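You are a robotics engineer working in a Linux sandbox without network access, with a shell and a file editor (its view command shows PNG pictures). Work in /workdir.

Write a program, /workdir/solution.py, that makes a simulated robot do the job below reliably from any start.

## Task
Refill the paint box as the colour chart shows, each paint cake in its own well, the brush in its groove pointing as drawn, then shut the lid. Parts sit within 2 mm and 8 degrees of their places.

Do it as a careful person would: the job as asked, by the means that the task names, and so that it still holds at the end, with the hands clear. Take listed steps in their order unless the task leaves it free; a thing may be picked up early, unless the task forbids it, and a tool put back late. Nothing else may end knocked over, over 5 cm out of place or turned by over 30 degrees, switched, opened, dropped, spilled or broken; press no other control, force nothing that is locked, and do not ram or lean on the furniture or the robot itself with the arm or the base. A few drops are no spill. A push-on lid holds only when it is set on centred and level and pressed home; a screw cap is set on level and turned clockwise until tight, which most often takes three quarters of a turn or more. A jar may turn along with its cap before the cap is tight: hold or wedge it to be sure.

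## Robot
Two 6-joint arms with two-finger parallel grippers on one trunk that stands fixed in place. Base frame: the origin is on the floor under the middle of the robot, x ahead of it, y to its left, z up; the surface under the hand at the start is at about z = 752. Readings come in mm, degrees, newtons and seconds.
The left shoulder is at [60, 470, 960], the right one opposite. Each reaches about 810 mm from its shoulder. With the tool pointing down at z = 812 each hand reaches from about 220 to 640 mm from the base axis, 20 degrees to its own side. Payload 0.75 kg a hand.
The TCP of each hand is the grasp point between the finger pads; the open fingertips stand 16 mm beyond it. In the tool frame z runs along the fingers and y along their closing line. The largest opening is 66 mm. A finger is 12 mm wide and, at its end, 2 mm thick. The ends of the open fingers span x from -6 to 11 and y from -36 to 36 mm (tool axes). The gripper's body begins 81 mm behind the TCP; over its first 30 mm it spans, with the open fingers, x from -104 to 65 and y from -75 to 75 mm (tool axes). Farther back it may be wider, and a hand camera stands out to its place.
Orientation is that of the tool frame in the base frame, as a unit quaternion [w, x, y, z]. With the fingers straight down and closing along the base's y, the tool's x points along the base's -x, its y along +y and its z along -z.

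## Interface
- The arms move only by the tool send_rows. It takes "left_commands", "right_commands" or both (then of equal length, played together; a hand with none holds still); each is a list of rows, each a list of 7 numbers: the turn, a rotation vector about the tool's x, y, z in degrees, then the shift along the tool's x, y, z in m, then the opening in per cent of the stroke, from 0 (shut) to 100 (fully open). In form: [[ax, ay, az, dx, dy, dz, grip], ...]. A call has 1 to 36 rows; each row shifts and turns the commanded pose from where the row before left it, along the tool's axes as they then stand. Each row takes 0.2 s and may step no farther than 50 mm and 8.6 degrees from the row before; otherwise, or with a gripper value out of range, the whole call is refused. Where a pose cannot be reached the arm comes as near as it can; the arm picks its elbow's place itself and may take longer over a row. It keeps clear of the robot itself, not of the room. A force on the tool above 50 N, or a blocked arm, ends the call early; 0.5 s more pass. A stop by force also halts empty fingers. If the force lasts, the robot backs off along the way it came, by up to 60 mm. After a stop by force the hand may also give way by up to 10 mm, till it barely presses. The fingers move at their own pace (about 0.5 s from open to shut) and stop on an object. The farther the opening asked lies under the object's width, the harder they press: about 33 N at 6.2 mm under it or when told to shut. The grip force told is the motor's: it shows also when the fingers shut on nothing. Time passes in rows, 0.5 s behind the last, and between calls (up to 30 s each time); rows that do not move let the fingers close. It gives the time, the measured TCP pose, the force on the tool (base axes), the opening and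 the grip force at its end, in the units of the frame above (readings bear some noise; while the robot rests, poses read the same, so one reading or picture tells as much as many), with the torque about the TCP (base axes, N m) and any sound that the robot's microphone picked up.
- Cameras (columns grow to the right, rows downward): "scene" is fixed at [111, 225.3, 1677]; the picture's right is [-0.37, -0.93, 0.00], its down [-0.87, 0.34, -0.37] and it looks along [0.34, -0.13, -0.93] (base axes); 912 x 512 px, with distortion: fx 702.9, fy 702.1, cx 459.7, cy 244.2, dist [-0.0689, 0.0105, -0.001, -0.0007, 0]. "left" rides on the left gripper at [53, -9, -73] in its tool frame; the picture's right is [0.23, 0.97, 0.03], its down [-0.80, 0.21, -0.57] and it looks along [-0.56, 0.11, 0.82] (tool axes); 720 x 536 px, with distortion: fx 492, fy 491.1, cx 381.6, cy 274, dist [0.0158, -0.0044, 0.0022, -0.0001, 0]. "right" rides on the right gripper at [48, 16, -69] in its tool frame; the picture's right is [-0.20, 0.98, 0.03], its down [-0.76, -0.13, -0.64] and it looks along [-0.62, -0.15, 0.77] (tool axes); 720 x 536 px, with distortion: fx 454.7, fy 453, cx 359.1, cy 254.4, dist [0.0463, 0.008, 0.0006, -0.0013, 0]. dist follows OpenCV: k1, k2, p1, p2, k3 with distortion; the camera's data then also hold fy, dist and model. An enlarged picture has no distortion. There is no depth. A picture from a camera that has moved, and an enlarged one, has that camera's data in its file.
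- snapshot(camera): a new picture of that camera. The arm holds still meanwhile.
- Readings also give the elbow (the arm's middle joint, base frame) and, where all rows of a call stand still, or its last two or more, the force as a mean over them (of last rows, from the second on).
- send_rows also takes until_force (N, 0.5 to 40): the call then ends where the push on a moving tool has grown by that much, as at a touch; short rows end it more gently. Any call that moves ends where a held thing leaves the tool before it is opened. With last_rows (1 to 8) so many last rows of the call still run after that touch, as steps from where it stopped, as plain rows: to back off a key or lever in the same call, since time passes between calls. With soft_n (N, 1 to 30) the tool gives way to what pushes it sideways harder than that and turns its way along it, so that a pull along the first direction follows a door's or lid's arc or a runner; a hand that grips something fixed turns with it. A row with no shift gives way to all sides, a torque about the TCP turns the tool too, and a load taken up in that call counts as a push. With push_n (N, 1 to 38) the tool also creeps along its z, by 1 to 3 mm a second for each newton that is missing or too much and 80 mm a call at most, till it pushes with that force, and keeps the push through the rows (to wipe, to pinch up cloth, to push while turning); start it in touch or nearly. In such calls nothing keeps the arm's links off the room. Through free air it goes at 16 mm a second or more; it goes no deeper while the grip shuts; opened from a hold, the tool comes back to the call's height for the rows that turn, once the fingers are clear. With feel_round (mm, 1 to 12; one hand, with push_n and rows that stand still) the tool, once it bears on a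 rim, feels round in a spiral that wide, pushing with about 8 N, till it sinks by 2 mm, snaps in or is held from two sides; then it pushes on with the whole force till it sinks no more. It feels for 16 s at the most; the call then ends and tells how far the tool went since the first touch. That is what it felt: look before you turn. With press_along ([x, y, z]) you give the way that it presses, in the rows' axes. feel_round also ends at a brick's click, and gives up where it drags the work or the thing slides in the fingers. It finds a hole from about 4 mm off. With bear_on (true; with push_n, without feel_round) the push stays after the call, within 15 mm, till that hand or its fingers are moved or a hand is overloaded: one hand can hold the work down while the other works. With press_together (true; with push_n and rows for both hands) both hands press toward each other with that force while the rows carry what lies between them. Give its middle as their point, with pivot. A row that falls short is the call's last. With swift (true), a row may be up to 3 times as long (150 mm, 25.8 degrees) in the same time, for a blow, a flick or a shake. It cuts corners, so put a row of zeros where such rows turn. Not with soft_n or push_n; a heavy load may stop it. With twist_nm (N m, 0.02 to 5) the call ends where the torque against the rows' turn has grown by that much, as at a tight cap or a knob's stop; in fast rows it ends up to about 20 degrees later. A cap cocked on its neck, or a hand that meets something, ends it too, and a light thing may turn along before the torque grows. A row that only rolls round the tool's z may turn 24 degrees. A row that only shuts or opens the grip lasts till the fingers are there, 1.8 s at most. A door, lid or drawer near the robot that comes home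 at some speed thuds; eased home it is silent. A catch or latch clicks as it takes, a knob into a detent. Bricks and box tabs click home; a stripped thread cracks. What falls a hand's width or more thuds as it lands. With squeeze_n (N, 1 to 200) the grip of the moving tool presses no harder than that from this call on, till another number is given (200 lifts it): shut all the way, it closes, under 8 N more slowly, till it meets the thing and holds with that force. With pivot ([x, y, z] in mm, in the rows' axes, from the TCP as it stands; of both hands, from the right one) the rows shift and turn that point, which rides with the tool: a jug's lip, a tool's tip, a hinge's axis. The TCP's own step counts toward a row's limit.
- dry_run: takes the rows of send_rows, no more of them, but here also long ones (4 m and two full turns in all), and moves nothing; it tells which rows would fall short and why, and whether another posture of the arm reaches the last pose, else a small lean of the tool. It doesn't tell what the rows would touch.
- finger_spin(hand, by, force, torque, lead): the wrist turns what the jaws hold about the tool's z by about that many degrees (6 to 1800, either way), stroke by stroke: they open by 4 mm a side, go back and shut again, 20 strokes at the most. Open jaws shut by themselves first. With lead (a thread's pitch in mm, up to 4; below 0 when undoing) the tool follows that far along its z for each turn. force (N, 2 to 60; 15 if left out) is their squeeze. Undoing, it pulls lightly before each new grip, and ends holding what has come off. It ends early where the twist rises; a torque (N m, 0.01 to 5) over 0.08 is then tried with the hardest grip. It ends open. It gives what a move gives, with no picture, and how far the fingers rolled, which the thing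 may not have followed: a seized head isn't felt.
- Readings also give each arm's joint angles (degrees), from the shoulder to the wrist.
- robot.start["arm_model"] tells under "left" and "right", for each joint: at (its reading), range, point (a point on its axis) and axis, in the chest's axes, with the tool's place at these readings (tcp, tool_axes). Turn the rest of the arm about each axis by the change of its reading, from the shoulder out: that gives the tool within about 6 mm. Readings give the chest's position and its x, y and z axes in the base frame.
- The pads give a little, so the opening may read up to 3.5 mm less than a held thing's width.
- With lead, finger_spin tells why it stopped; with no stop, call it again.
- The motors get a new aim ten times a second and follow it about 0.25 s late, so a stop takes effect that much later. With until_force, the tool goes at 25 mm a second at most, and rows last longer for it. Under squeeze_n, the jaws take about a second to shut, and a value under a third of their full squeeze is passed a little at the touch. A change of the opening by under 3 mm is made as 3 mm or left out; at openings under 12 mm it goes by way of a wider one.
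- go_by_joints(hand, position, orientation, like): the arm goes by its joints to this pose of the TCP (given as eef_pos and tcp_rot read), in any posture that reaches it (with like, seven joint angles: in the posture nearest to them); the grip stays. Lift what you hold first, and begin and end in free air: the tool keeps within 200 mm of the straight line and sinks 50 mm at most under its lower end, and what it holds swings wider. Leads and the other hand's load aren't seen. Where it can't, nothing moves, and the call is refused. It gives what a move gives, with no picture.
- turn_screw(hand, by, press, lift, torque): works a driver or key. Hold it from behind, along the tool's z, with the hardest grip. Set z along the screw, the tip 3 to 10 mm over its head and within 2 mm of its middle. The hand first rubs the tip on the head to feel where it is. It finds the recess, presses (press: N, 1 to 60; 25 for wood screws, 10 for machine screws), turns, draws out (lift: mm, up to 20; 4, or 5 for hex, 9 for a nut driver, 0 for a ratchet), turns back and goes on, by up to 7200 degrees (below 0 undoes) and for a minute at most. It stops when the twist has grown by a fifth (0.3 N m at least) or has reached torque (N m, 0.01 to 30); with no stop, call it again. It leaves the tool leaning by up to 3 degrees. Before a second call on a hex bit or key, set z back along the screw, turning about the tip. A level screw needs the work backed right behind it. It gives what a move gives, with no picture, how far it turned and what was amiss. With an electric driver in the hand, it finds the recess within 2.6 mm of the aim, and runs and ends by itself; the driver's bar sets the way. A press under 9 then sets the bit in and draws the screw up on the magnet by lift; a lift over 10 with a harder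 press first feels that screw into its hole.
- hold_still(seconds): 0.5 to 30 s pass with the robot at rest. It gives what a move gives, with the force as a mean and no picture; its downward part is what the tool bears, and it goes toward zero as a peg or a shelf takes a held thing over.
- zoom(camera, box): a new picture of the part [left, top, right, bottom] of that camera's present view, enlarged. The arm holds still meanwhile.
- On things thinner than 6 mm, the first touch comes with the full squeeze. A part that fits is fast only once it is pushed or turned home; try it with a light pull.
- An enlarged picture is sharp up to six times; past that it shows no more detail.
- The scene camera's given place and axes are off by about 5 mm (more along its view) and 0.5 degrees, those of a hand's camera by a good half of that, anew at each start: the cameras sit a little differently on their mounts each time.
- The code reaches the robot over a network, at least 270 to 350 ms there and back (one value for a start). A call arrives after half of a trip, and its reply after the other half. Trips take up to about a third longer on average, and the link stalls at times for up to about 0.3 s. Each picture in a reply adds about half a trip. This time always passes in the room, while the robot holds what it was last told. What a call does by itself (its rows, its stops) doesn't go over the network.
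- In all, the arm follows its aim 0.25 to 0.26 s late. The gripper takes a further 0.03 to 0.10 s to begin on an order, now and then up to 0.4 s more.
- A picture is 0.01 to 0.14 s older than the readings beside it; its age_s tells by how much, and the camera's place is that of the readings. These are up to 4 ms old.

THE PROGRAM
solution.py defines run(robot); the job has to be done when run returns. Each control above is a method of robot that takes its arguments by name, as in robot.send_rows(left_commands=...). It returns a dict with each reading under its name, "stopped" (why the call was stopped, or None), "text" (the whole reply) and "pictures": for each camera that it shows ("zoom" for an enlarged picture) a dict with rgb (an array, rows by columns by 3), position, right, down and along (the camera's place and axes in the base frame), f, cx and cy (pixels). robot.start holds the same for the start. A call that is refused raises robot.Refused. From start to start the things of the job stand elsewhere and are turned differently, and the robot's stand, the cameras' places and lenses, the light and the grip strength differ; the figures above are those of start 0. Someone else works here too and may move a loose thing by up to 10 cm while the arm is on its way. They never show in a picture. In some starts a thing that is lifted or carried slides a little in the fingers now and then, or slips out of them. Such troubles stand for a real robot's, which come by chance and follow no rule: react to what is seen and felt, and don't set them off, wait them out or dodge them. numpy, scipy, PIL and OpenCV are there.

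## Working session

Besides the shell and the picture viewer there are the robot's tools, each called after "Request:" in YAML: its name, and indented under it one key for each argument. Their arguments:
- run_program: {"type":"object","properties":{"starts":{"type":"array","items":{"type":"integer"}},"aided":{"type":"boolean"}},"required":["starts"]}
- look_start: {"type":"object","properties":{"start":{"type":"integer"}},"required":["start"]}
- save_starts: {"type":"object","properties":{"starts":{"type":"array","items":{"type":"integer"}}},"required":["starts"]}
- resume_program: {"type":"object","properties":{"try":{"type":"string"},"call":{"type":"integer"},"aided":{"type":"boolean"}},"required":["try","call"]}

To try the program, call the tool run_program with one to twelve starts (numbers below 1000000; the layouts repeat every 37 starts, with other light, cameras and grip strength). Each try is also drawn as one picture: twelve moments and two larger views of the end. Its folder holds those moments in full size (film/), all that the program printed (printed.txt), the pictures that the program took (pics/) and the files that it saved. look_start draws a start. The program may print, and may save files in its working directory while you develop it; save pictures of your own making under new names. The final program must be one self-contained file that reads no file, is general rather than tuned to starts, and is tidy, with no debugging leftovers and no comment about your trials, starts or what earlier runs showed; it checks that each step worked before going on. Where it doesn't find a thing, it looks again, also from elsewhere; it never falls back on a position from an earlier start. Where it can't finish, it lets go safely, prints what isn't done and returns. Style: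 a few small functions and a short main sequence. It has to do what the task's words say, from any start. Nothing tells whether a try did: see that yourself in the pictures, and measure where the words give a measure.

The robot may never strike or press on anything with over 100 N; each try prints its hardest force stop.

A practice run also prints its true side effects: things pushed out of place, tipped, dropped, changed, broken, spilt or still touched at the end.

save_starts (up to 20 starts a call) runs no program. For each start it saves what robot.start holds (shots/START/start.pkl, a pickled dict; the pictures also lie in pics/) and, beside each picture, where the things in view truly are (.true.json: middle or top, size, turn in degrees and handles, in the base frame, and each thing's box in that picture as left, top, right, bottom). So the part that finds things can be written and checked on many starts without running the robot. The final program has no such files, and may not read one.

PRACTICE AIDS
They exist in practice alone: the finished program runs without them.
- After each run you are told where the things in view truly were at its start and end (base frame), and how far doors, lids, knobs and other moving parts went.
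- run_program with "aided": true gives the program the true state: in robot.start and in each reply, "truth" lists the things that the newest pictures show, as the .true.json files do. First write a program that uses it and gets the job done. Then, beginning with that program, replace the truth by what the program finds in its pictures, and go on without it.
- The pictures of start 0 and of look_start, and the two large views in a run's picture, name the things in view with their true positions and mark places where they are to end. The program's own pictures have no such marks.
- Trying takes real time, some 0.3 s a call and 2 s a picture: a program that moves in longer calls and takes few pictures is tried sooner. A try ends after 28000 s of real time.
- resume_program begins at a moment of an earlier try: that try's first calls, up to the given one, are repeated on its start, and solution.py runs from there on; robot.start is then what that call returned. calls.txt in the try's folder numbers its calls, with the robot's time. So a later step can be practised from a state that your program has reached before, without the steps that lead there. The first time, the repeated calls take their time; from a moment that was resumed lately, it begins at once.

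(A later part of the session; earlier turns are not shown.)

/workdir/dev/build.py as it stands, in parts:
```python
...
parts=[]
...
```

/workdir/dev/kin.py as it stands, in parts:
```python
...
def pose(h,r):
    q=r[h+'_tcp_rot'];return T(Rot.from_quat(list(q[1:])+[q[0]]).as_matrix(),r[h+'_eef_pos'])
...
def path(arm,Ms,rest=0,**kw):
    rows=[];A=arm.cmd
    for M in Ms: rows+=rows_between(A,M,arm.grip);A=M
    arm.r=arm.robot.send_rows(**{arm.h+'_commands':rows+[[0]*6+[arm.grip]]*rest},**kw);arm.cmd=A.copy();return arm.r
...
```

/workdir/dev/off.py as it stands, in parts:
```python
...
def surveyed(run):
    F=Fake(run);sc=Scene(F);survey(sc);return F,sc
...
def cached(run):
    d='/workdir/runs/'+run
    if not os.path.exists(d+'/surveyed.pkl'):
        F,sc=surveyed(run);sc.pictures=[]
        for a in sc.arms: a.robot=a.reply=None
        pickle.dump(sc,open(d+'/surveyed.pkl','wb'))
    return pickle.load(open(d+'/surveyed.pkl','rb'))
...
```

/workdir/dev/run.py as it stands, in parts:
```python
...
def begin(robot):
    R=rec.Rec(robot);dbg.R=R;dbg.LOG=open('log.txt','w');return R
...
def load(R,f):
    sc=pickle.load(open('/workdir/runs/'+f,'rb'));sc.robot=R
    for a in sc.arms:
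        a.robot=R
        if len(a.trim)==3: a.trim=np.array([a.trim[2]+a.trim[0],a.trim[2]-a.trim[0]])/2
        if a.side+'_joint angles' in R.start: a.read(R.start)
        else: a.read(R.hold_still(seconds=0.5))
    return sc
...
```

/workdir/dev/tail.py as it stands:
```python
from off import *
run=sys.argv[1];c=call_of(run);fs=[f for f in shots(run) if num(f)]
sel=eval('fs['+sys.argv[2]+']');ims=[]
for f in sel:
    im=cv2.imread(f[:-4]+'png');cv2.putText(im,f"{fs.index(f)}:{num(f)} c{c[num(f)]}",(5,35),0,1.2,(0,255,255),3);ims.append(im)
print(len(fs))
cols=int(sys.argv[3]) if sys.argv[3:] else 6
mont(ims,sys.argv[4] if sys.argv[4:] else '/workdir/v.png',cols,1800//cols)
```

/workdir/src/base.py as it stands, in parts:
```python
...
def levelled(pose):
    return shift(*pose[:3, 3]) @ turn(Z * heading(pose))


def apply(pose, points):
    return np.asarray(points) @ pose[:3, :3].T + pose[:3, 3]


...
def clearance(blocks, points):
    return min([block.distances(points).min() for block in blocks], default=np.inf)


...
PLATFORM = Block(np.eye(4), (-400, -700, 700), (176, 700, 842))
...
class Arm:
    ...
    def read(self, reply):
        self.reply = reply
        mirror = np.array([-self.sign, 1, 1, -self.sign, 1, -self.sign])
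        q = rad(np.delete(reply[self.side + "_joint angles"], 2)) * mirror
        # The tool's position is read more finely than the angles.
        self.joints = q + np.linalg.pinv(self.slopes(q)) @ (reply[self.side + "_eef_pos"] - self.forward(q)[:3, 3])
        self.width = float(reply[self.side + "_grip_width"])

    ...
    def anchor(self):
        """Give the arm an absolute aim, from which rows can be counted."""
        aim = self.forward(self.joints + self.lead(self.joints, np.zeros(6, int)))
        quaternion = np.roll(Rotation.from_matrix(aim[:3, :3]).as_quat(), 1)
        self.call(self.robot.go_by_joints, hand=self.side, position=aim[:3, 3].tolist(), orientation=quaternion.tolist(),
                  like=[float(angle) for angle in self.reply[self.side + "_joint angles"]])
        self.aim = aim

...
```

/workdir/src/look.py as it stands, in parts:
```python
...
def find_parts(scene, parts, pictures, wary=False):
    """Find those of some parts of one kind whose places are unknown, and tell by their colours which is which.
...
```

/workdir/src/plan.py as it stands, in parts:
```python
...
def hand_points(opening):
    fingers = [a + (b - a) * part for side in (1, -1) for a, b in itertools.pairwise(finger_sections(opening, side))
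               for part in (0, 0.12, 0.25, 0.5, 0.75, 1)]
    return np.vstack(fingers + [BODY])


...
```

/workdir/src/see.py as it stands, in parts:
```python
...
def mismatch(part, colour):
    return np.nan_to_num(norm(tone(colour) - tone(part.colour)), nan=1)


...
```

View /workdir/v.png

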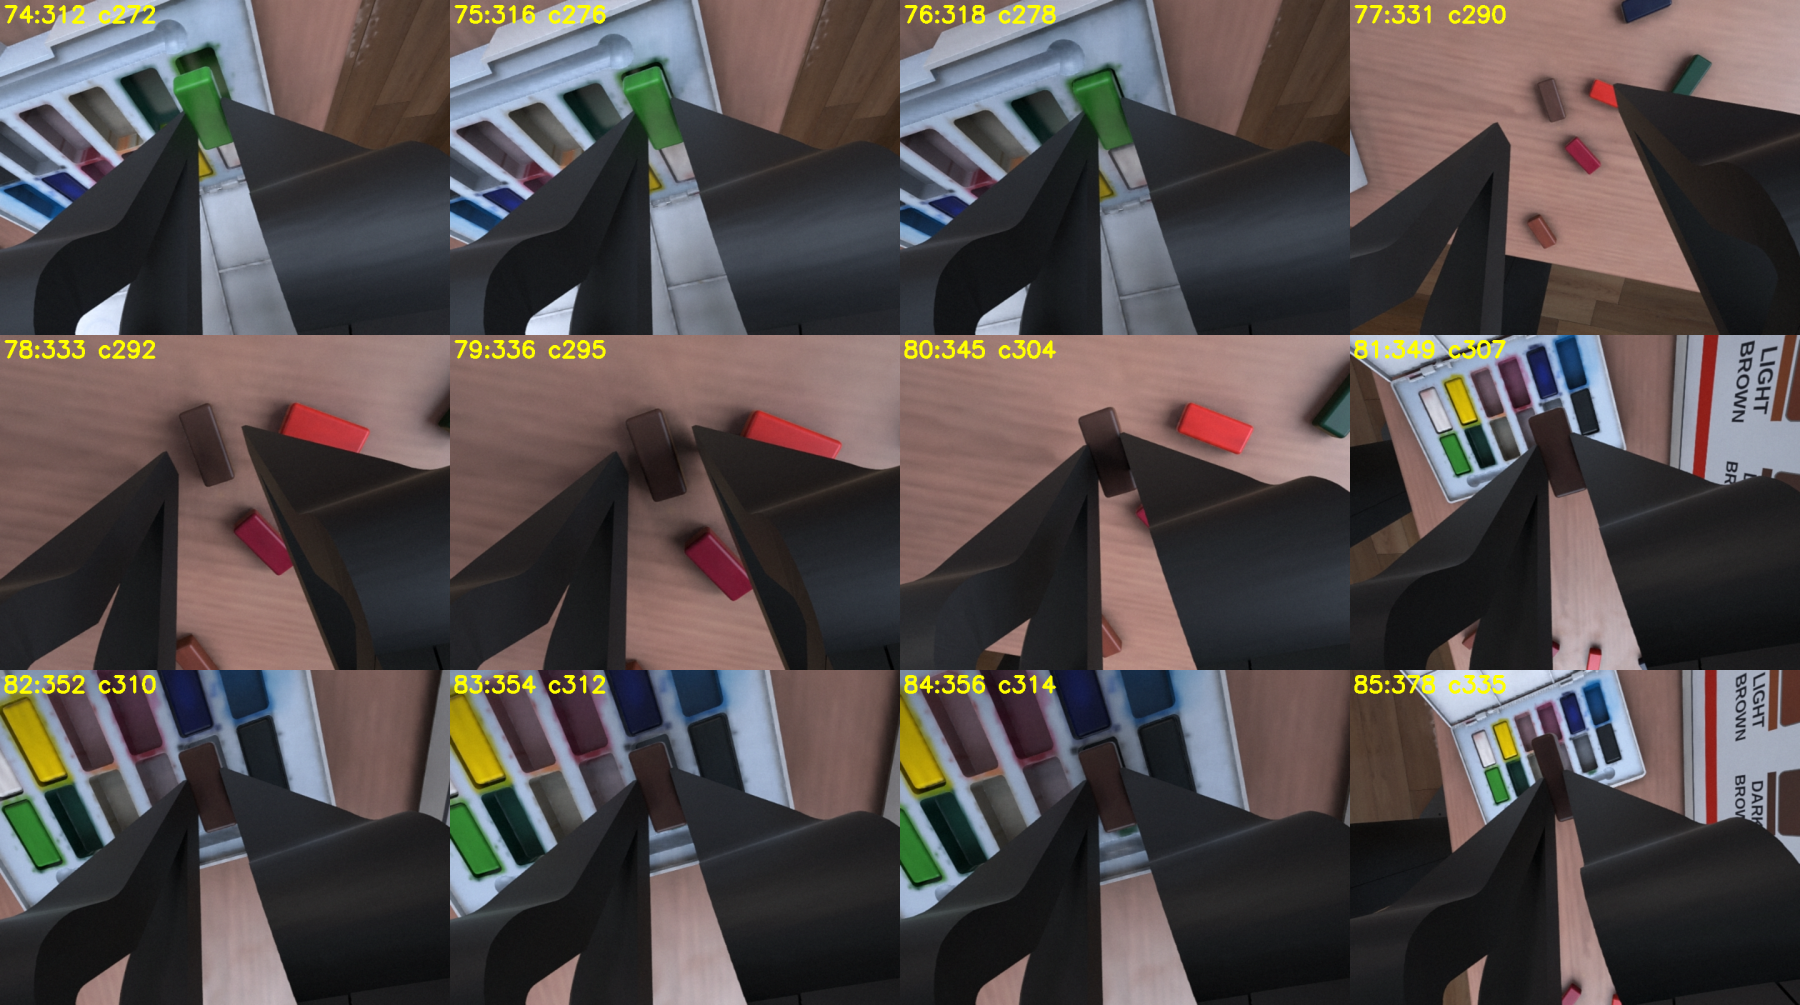

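View /workdir/runs/070_start497/film.png

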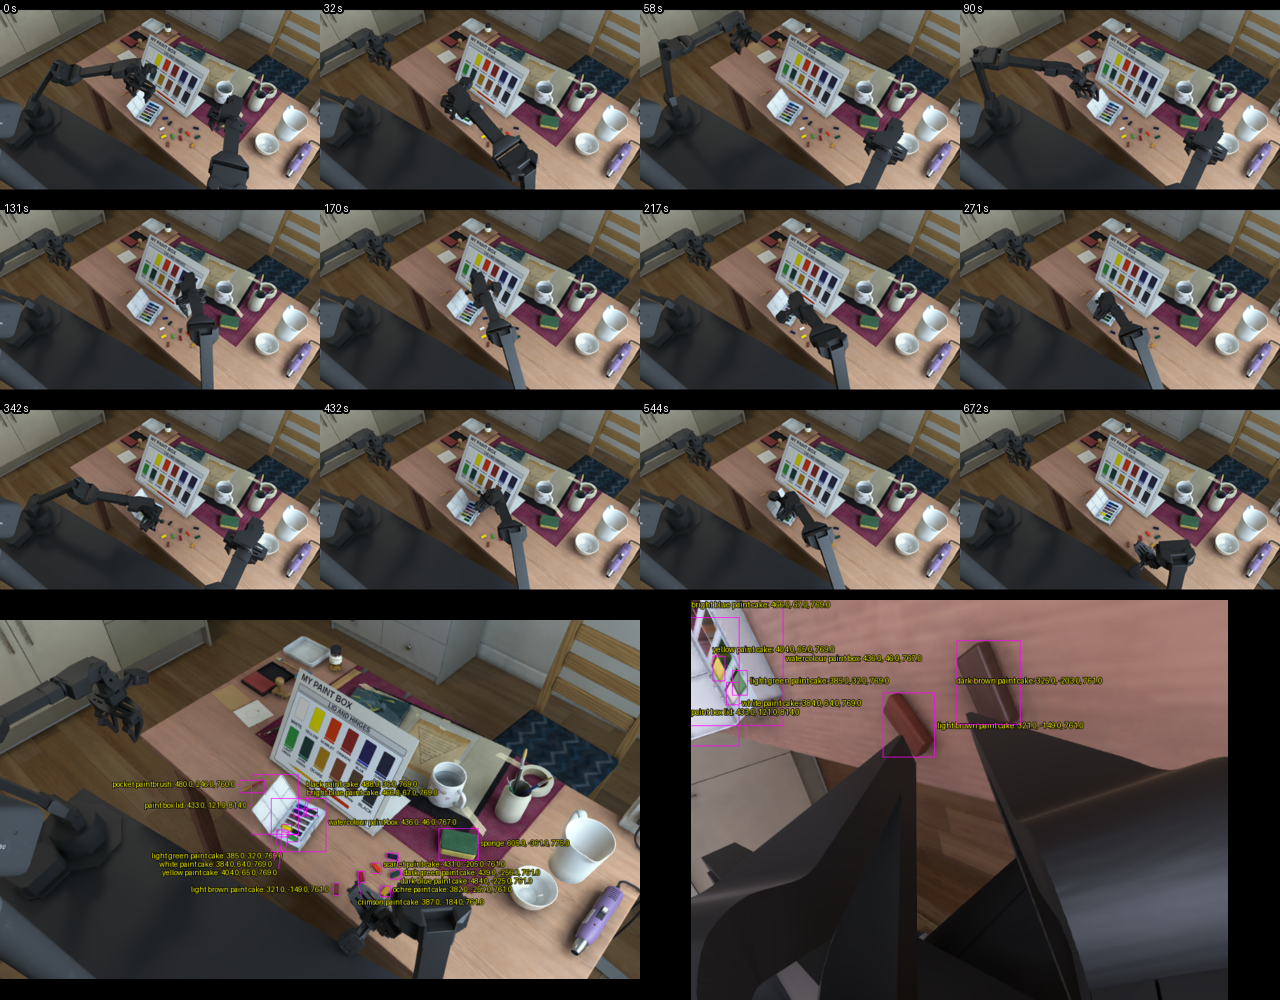

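```bash
cd /workdir; cat > solution.py <<'E'
import sys;sys.path[:0]=['/workdir/src','/workdir/dev']
import run as dev,job
from job import *
def run(robot):
    R=dev.begin(robot);sc=dev.load(R,'070_start497/surveyed.pkl');a=sc.arms[1]
    print(robot.start['text'][:1500])
    print(np.degrees(a.joints),a.pose, clearance([PLATFORM],apply(a.pose,hand_points(round(a.width)))))
    up=(a.pose[2,:3]*0.01).tolist()
    print(robot.dry_run(right_commands=[[0,0,0,*up,30]]*3)['text'][:600])
    r=robot.send_rows(right_commands=[[0,0,0,*up,30]]*3);print(r['text'][:700]);a.read(r)
    try: a.anchor();print('anchored',a.pose[:3,3])
    except Trouble as t: print(t)
E
cd dev; timeout 500 python -c "
from off import *
cached('070_start497')" | tail -1; python tail.py 070_start495 '330:378' 8
```

```text
survey 1.03
432
```

Request:
resume_program:
  try: "070_start497"
  call: 343
  aided: true

```text
start 497: the program ran to its end; ended at 673 s after 3 calls; force stops 0; side effects: none; picture: runs/072_start497/film.png
truly, at the start (base frame, mm): watercolour paint box middle [432.0, 39.0, 767.0], turned -178.0 degrees; light green paint cake middle [374.0, -145.0, 761.0], turned 133.0 degrees; white paint cake middle [384.0, -71.0, 761.0], turned -116.0 degrees; dark green paint cake middle [439.0, -256.0, 761.0], turned 59.0 degrees; yellow paint cake middle [347.0, -103.0, 761.0], turned -121.0 degrees; ochre paint cake middle [382.0, -257.0, 761.0], turned 85.0 degrees; scarlet paint cake middle [431.0, -205.0, 761.0], turned -22.0 degrees; light brown paint cake middle [321.0, -149.0, 761.0], turned -62.0 degrees; crimson paint cake middle [387.0, -184.0, 761.0], turned 131.0 degrees; dark brown paint cake middle [428.0, -163.0, 761.0], turned 106.0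 degrees; bright blue paint cake middle [451.0, -51.0, 761.0], turned 40.0 degrees; black paint cake middle [437.0, -90.0, 761.0], turned 83.0 degrees; dark blue paint cake middle [484.0, -225.0, 761.0], turned 18.0 degrees; pocket paintbrush middle [480.0, 246.0, 760.0], turned 155.0 degrees; paint box lid middle [429.0, 115.0, 814.0], turned to 122.0 degrees (shut 0.0, open 122.0); sponge middle [605.0, -361.0, 775.0]
truly, at the end (base frame, mm): watercolour paint box middle [436.0, 46.0, 767.0], turned -178.0 degrees; light green paint cake middle [385.0, 32.0, 769.0], turned -178.0 degrees; white paint cake middle [384.0, 64.0, 769.0], turned 3.0 degrees; dark green paint cake middle [439.0, -256.0, 761.0], turned 59.0 degrees; yellow paint cake middle [404.0, 65.0, 769.0], turned -178.0 degrees; ochre paint cake middle [382.0, -257.0, 761.0], turned 85.0 degrees; scarlet paint cake middle [431.0, -205.0, 761.0], turned -22.0 degrees; light brown paint cake middle [321.0, -149.0, 761.0], turned -62.0 degrees; crimson paint cake middle [387.0, -184.0, 761.0], turned 131.0 degrees; dark brown paint cake middle [325.0, -203.0, 761.0], turned 100.0 degrees; bright blue paint cake middle [466.0, 67.0, 769.0], turned -177.0 degrees; black paint cake middle [488.0, 36.0, 769.0], turned -178.0 degrees; dark blue paint cake middle [484.0, -225.0, 761.0], turned 18.0 degrees; pocket paintbrush middle [480.0, 246.0, 760.0], turned 155.0 degrees; sponge middle [605.0, -361.0, 775.0]; paint box lid middle [433.0, 121.0, 814.0], turned to 122.0 degrees (shut 0.0, open 122.0)
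truly, parts that move: paint box lid turns from 0 (shut) to 122 (open) degrees: 122 at the start, 122 to 122 on the way, 122 at the end
clock: 670.3
left_eef_pos: [296.9, 474.5, 1019.9]
left_tcp_rot: [-0.007, -0.006, 1.0, 0.016]
left_ft_force: [3.7, -1.1, 0.8]
left_torque: [0.03, -0.06, 0.03]
left_grip_width: 65.7
left_finger_force: 0.1
left_joint angles: [0.4, -22.0, 0.0, 119.9, -1.9, 83.0, 1.3]
left_elbow: [3.1, 470.2, 1260.0]
right_eef_pos: [300.6, -212.4, 806.4]
right_tcp_rot: [-0.354, 0.918, -0.061, 0.17]
right_ft_force: [1.2, 2.4, -4.6]
right_torque: [-0.09, 0.08, -0.06]
right_grip_width: 18.6
right_finger_force: 0.1
right_joint angles: [38.0, 15.1, 0.0, 149.6, 149.2, 32.5, 78.8]
right_elbow: [167.1, -385.8, 1234.1]
right joints allow a turn about the tool's z of: [90.0, 0.0]
chest position: [0.1, -0.1, 960.0]
chest axes: [[1.0, 0.0, 0.0], [0.0, 1.0, 0.0], [0.0, 0.0, 1.0]]
[ 37.99  15.13 149.59 149.20  32.49  78.80] [[   0.92   -0.01    0.39  308.74]
 [  -0.26   -0.75    0.61 -220.05]
 [   0.29   -0.66   -0.69  806.15]
 [   0.00    0.00    0.00    1.00]] -11.425096808217177
every row is in reach
clock: 672.0
left_eef_pos: [296.9, 474.5, 1019.9]
left_tcp_rot: [-0.007, -0.006, 1.0, 0.016]
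left_ft_force: [3.6, -0.4, 1.1]
left_torque: [0.04, -0.05, 0.08]
left_grip_width: 65.7
left_finger_force: 0.2
left_joint angles: [0.4, -22.0, 0.0, 119.9, -1.9, 83.0, 1.3]
left_elbow: [3.1, 470.2, 1260.0]
right_eef_pos: [300.7, -213.6, 836.3]
right_tcp_rot: [-0.351, 0.919, -0.062, 0.17]
right_ft_force: [0.8, 0.9, -4.5]
right_torque: [0.06, -0.06, -0.02]
right_grip_width: 18.6
right_finger_force: 0.0
right_joint angles: [37.9, 6.9, 0.0, 149.6, 140.8, 25.4, 88.5]
right_elbow: [134.8, -411.1, 1250.9]
right joints allow a turn about the tool's z of: [80.0, -260.0]
chest position: [0.1, -0.1, 960.0]
chest 
anchored [ 308.67 -220.83  836.40]
```

View /workdir/v.png

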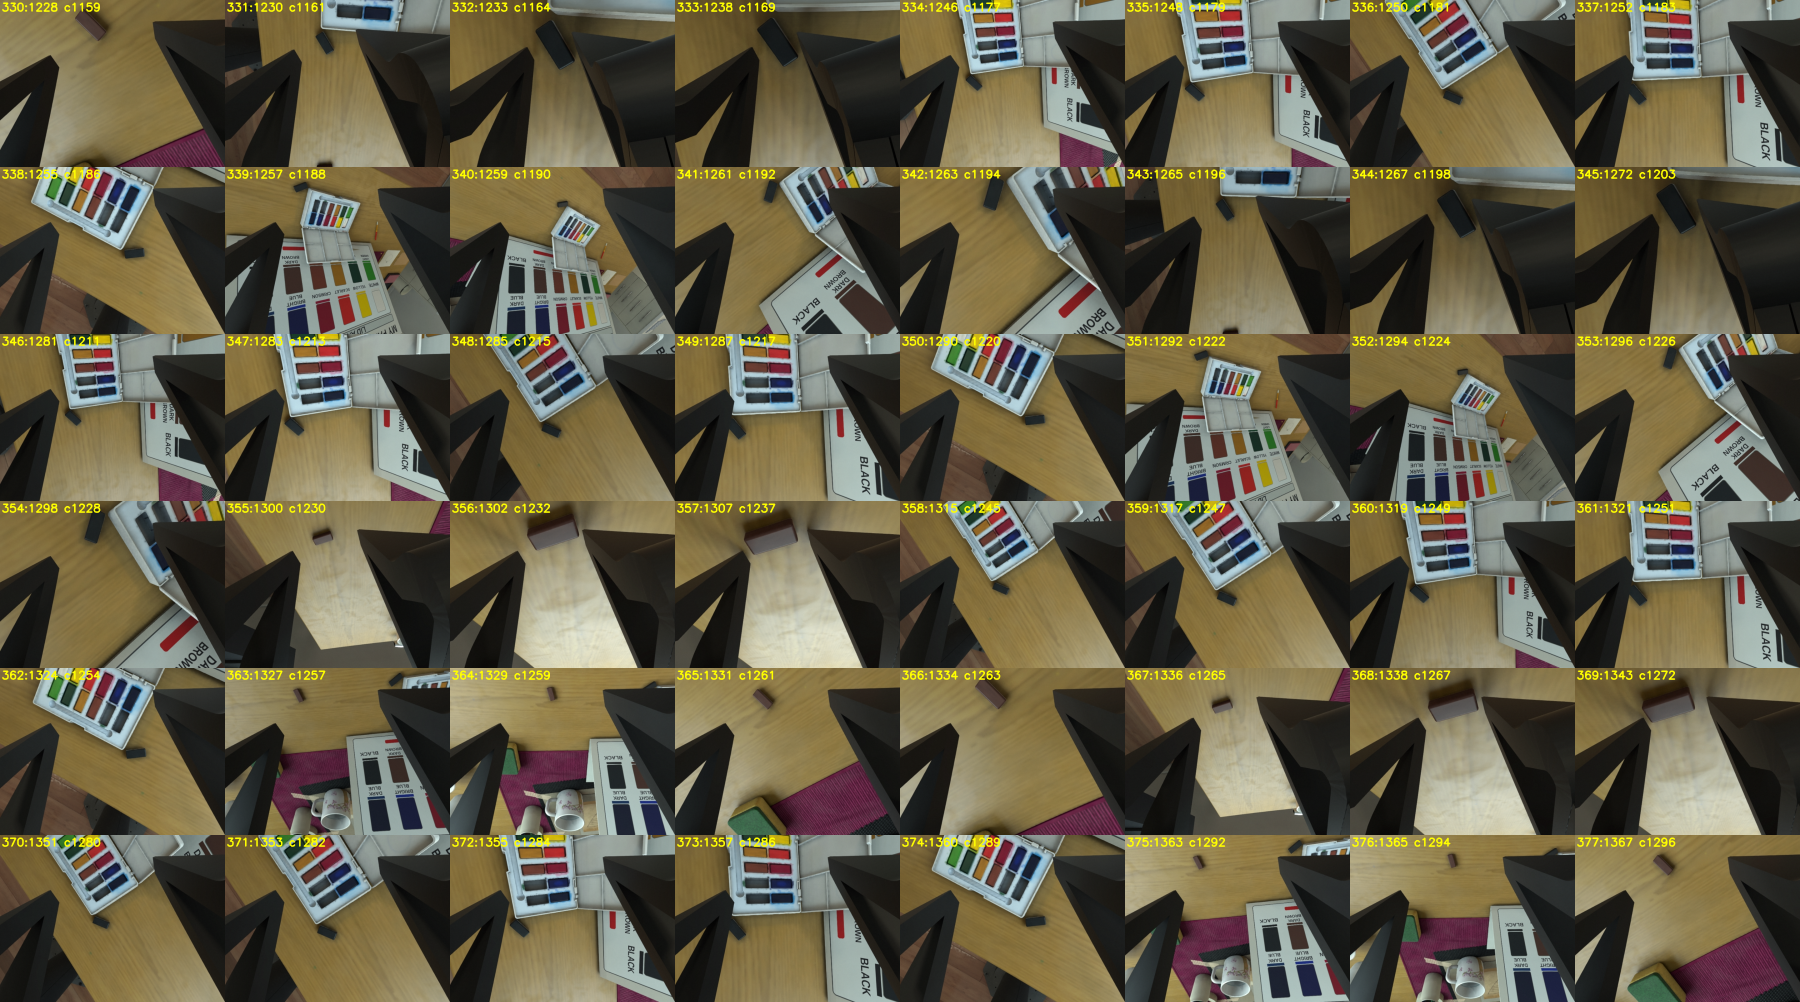

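```bash
cd /workdir/dev; python tail.py 070_start495 '170:234' 8
```

```text
432
```

View /workdir/v.png

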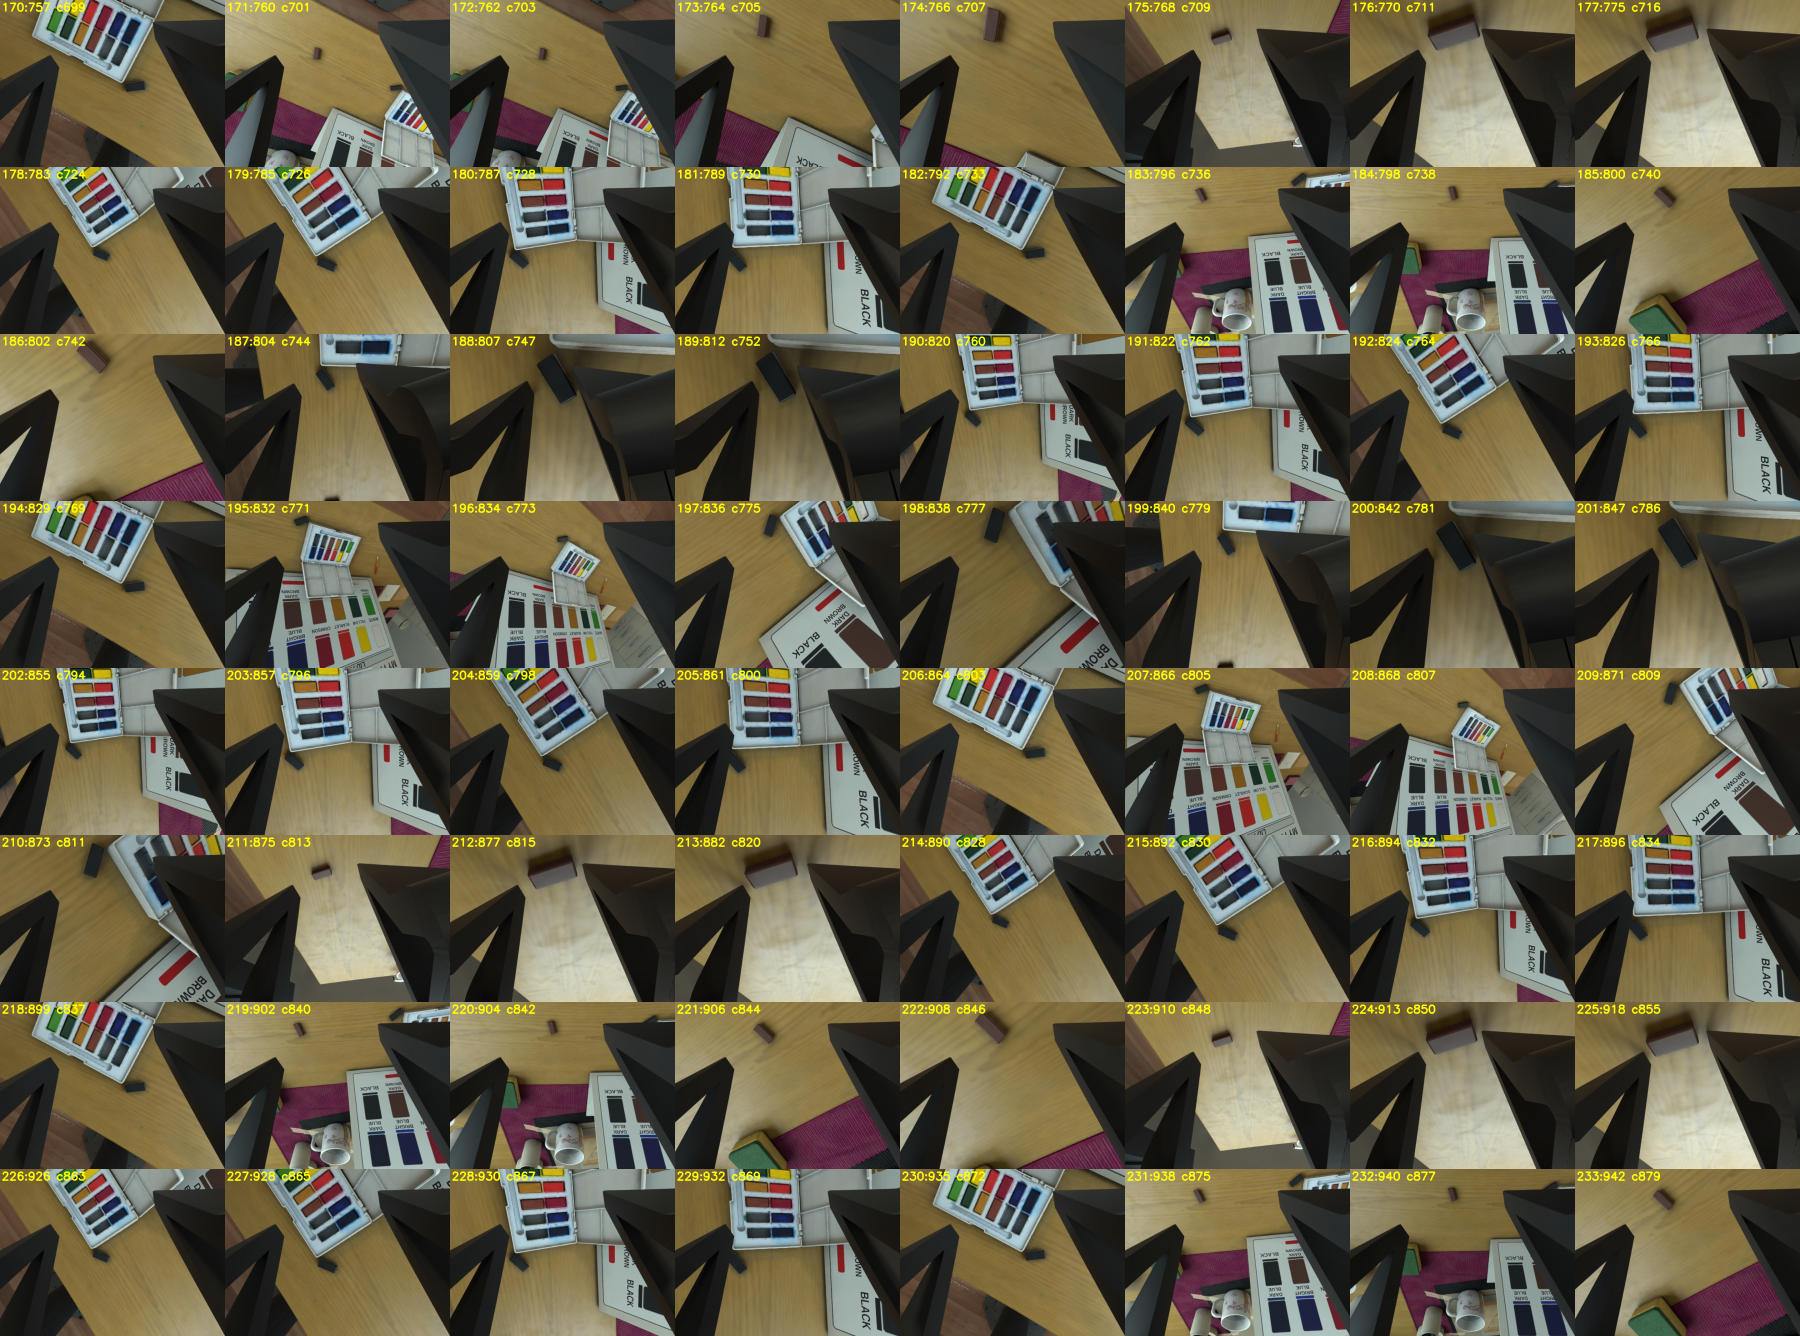

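```bash
cd /workdir/dev; python tail.py 070_start495 '131:167' 6
```

```text
432
```

View /workdir/v.png

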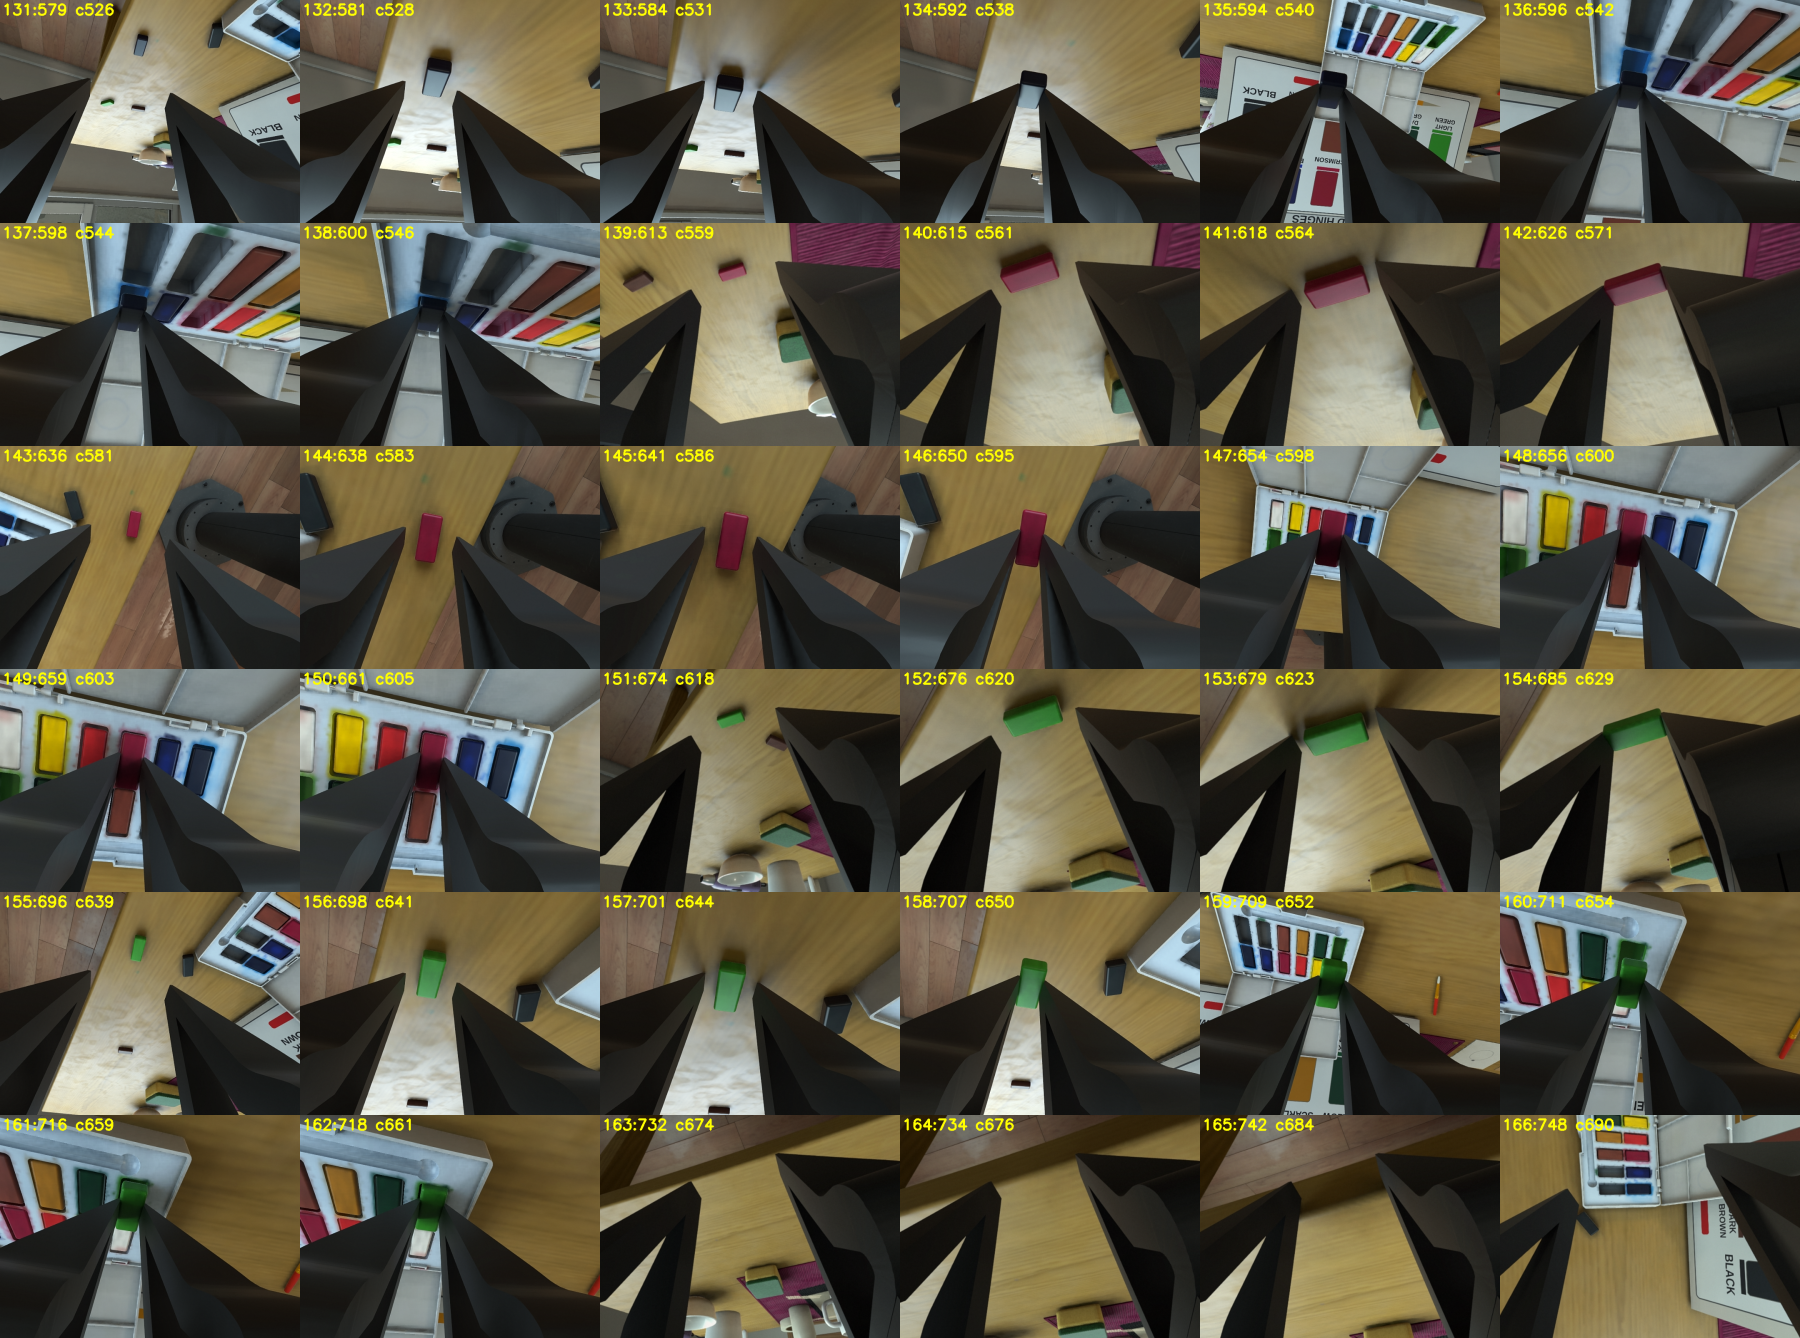

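```bash
cd /workdir/dev; grep -n "note(" ../src/look.py | head -20; timeout 550 python - <<'E'
from off import *
run='070_start495'
F,sc=surveyed(run)
cakes,brush=sc.parts[:-1],sc.parts[-1:]
print('k',F.k)
find_parts(sc,brush,sc.pictures);print('k',F.k)
find_parts(sc,cakes,sc.pictures);print('k',F.k)
g=levelled(sc.chart)
for p,n in zip(sc.parts,N+['brush']): print(n,p.pose[:3,3],(inv(g)@p.pose)[:2,3],p.looks,mismatch(p,p.looks))
E
```

```text
98:    note("survey", scene.scale)
111:    note("  box", error_of(inv(scene.box) @ box), matched, missed, unlike)
114:        note("  BOX SEARCH", error_of(inv(scene.box) @ box), matched, missed, unlike)
134:        note("  lid", error_of(inv(lid) @ found), matched, missed)
178:    note("candidate", pose[:3, 3], stands_out(kind, picture, pose), patchiness(kind, picture, pose), *unlike)
186:        note("second look", matched, (again - pose)[:3, 3])
200:            note("matched", matched)
229:            note("found", unnamed[column].name, found[row][0][:3, 3], mismatch(unnamed[column], found[row][1]))
255:    note("TRAY", part.name, score, place is not None and error_of(place))
brush drawn 0 38
survey 1.02
k 19
matched 0.85
candidate [624.27 260.52 757.37] 0.58 0.03 0.11 0.50
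found the brush [624.27 260.52 757.37] 0.11
k 20
matched 0.79
candidate [415.77 -186.97 759.32] 1.40 0.03 0.07 0.07
matched 0.85
candidate [553.58 -58.30 759.18] 1.22 0.16 0.17 0.17
matched 0.80
candidate [424.29 -66.37 756.71] 1.01 0.05 0.07 0.07
matched 0.80
candidate [404.57 -133.58 760.42] 1.24 0.03 0.13 0.13
matched 0.90
candidate [523.26 -115.26 760.38] 1.18 0.04 0.10 0.10
matched 0.55
candidate [526.30 -264.43 758.35] 0.81 0.04 0.10 0.10
matched 0.59
candidate [466.40 -42.16 758.78] 1.13 0.03 0.00 0.00
matched 0.91
candidate [476.74 -95.61 760.06] 0.72 0.05 0.11 0.11
matched 0.77
candidate [370.83 -223.11 758.78] 0.69 0.03 0.09 0.09
matched 0.61
candidate [457.61 -135.47 759.15] 0.29 0.04 0.19 0.19
matched 0.34
candidate [764.71 452.62 758.76] 0.01 0.02 0.07 0.07
matched 0.65
candidate [479.50 -177.56 758.11] 0.39 0.04 0.16 0.16
matched 0.40
matched 0.55
candidate [307.68 -301.87 759.01] 0.36 0.13 0.08 0.08
found paint cake 6 [415.77 -186.97 759.32] 0.07
found paint cake 5 [553.58 -58.30 759.18] 0.17
found paint cake 8 [424.29 -66.37 756.71] 0.07
found paint cake 2 [404.57 -133.58 760.42] 0.13
found paint cake 1 [523.26 -115.26 760.38] 0.10
found paint cake 4 [526.30 -264.43 758.35] 0.10
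found paint cake 12 [466.40 -42.16 758.78] 0.00
found paint cake 3 [476.74 -95.61 760.06] 0.11
found paint cake 7 [370.83 -223.11 758.78] 0.09
found paint cake 9 [457.61 -135.47 759.15] 0.19
found paint cake 10 [479.50 -177.56 758.11] 0.16
found paint cake 11 [307.68 -301.87 759.01] 0.08
k 28
white [ 523.26 -115.26  760.38] [ 178.69 -133.39] [1.33 1.28 1.26] 0.09836689
yellow [ 404.57 -133.58  760.42] [ 224.26 -244.50] [1.53 1.24 0.07] 0.13099706
scarlet [476.74 -95.61 760.06] [ 170.46 -183.21] [1.18 0.28 0.30] 0.10617622
crimson [ 526.30 -264.43  758.35] [323.01 -95.54] [0.83 0.21 0.35] 0.104965106
bright blue [553.58 -58.30 759.18] [ 116.21 -117.23] [0.15 0.20 0.50] 0.1660525
dark blue [ 415.77 -186.97  759.32] [ 273.55 -221.12] [0.15 0.17 0.28] 0.07259542
light green [ 370.83 -223.11  758.78] [ 319.20 -256.36] [0.32 0.79 0.26] 0.091427214
dark green [424.29 -66.37 756.71] [ 154.30 -241.05] [0.15 0.32 0.25] 0.06909821
ochre [ 457.61 -135.47  759.15] [ 213.70 -192.49] [1.04 0.70 0.34] 0.18967909
light brown [ 479.50 -177.56  758.11] [ 249.49 -161.36] [0.77 0.42 0.38] 0.16075218
dark brown [ 307.68 -301.87  759.01] [ 410.54 -299.34] [0.50 0.34 0.26] 0.07816258
black [466.40 -42.16 758.78] [ 120.91 -205.76] [0.20 0.22 0.24] 0.004525612
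brush [624.27 260.52 757.37] [-210.30 -123.07] [0.97 0.25 0.20] 0.11191053104226924
```

```bash
cd /workdir; grep -n "note(\|show(" src/job.py src/base.py| head -50; cat dev/ed.py; cat runs/06[4-9]*/log.txt runs/05*/log.txt 2>/dev/null | grep -i " floor\| felt\| table" | head -5
```

```text
src/job.py:14:    note("  track", error_of(inv(part.pose) @ pose)[[0, 1, 2, 5]], matched, missed, mismatch(part, colour_of(part, picture, pose)), clear)
src/job.py:15:    show("track", picture, (pose, outline(part, picture, pose)), scene=scene, part=part)
src/job.py:29:        note("  felt", felt, arm.floor, error_of(inv(part.pose) @ arm.pose @ inv(grasp)))
src/job.py:60:        note("  shut", arm.width, way.span, error_of(way.hold @ held)[:3])
src/job.py:84:    note("  held", error_of(inv(pose) @ fitted), picture.width)
src/job.py:85:    show("held", picture, (fitted, edges), (pose, edges[::3]))
src/job.py:103:    note("  miss", miss)
src/job.py:129:            note("  PRESSED", miss[:3], height, apply(inv(arm.pose @ arm.held), arm.fingertips())[:, 2].min() + part.size[2] / 2, arm.drift)
src/job.py:146:    note("  FLUSH", height, arm.width, (arm.pose - pose)[:3, 3])
src/job.py:151:        note("  pinched", arm.width)
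src/job.py:162:    note("  GROOVE", error_of(inv(seat) @ pose), matched)
src/job.py:198:    note("ROOM", slide)
src/job.py:219:        note("NUDGE", part.pose[:3, 3], slide)
src/job.py:260:    note("CARRY", part.name, cost, taking.arm.side, taking.span, np.degrees(taking.kind[2]), home, error_of(inv(part.pose) @ taking.pose)[3:], taking.cost, putting.cost)
src/job.py:277:        note("TROUBLE", trouble)
src/job.py:278:        show("trouble", taking.arm.look(), scene=scene, part=part)
src/job.py:293:    note("  PINCH", inside, arm.width, over_tray(scene, arm))
src/job.py:301:    note("RETRIEVE", part.name, at_home, way.cost)
src/job.py:340:        note("SWEEP", cost)
src/job.py:370:                    note("  pressed", force, arm.clicks, (arm.pose - pose)[:3, 3])
src/base.py:258:            note("   re-anchor", np.degrees(path[-1] - self.joints))
src/base.py:276:            note("   settle", miss)
src/base.py:298:            note("   press", height - self.pose[2, 3], np.array(self.reply[self.side + "_ft_force"]), self.width)
def sub(f,a,b,n=1):
    f='/workdir/src/'+f+'.py';s=open(f).read();assert s.count(a)==1 or (n==0 and a in s),(f,a,s.count(a));open(f,'w').write(s.replace(a,b))
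def between(f,a,b,new):
    f='/workdir/src/'+f+'.py';s=open(f).read();i=s.index(a);j=s.index(b,i) if b else len(s);open(f,'w').write(s[:i]+new+s[j:])
68   felt 1.37 0.00 [0.12 0.32 -1.92 0.06 0.29 -0.33]
96   felt 0.99 1.37 [0.57 -1.09 -4.15 -0.04 -0.02 -0.26]
128   felt 1.11 0.99 [-0.60 0.58 -3.61 0.03 0.16 -0.30]
161   felt 0.66 1.11 [-0.42 -0.22 -4.07 -0.13 -0.02 -0.04]
189   felt 0.44 0.66 [0.97 -0.47 -3.59 -0.12 -0.25 0.14]
```

```bash
cd /workdir; cat dev/verify.py; timeout 570 python dev/verify.py 070
```

```text
from off import *
for m in(look,see,base): m.note=lambda *a:None
ims=[]
for d in sorted(sum([glob.glob(f'/workdir/runs/{r}*') for r in sys.argv[1:]],[])):
    run=os.path.basename(d)
    if os.path.exists(d+'/surveyed.pkl'): sc=pickle.load(open(d+'/surveyed.pkl','rb'))
    else:
        F,sc=surveyed(run);sc.pictures=[]
        for a in sc.arms: a.robot=a.reply=None
        pickle.dump(sc,open(d+'/surveyed.pkl','wb'))
    sc.well_colours=np.array([.9*p.colour for p in sc.parts[:12]]);best=None;b0=sc.box
    for f in shots(run)[::-1][:7]:
        p=pic(sc,f);u,b,m,mi=search_box(sc,p,levelled(b0),(420,380),range(-40,41,8))
        if m>.3 and u<.2 and (best is None or m>best[0]+.15): best=(m,p,b,f)
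    if best is None: print(run,'no picture');continue
    m,p,sc.box,f=best;follow_box(sc,p);B=sc.parts[-1];p.hidden[:]=0;p.image.cache_clear()
    q,mm,_=fit_part(B,p,sc.box@shift(z=-B.size[2]/2-1.5)@B.seat,6,.7);e=error_of(inv(sc.box@shift(*B.seat[:3,3]))@q@inv(turn(rotation_of(B.seat))))
    C=np.array([error_of(inv(sc.box@c.seat)@fit_part(c,p,sc.box@shift(z=-c.size[2]-.7)@c.seat,1.6,.3)[0]) for c in sc.parts[:12]])
    print(run,num(f),'box match %.2f'%m,'brush dx %.1f dy %.1f yaw %.1f'%tuple(e[[0,1,5]]),'cakes max dx %.1f dy %.1f yaw %.1f'%tuple(abs(C[:,[0,1,5]]).max(0)))
    im=bgr(p.flat(sc.box@shift(y=-4),np.array([150.1,102.1])*sc.scale,.36*sc.scale)[::-1]);cv2.putText(im,run[9:],(3,15),0,.6,(0,0,255),2);ims.append(im)
ims+=[0*ims[0]]*(-len(ims)%4);cv2.imwrite('/workdir/v.png',np.vstack([np.hstack(ims[i:i+4]) for i in range(0,len(ims),4)]))
070_start488 739 box match 0.79 brush dx -0.2 dy -1.2 yaw -0.7 cakes max dx 2.7 dy 2.3 yaw 5.0
070_start489 780 box match 0.92 brush dx 0.9 dy 0.7 yaw -1.0 cakes max dx 2.2 dy 2.4 yaw 1.0
070_start490 1020 box match 0.85 brush dx -1.2 dy -1.7 yaw 0.1 cakes max dx 2.1 dy 2.5 yaw 0.9
070_start491 no picture
070_start492 816 box match 0.93 brush dx -0.1 dy -0.7 yaw 0.0 cakes max dx 1.2 dy 1.6 yaw 1.7
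070_start493 898 box match 0.86 brush dx -0.3 dy 0.7 yaw -0.1 cakes max dx 2.1 dy 2.0 yaw 7.1
070_start494 734 box match 0.98 brush dx -0.2 dy -0.4 yaw 0.1 cakes max dx 2.2 dy 1.1 yaw 0.4
070_start495 1532 box match 0.43 brush dx 0.2 dy 1.1 yaw -0.7 cakes max dx 2.1 dy 2.2 yaw 6.9
070_start496 662 box match 0.85 brush dx 0.4 dy -0.5 yaw 0.8 cakes max dx 1.5 dy 1.6 yaw 0.6
070_start497 378 box match 0.78 brush dx 6.6 dy -2.8 yaw 0.1 cakes max dx 1.4 dy 3.8 yaw 3.5
070_start498 856 box match 0.99 brush dx 0.1 dy 0.2 yaw 0.5 cakes max dx 2.0 dy 1.9 yaw 0.4
070_start499 805 box match 0.97 brush dx 0.3 dy 0.0 yaw 0.0 cakes max dx 1.4 dy 1.5 yaw 1.0
```

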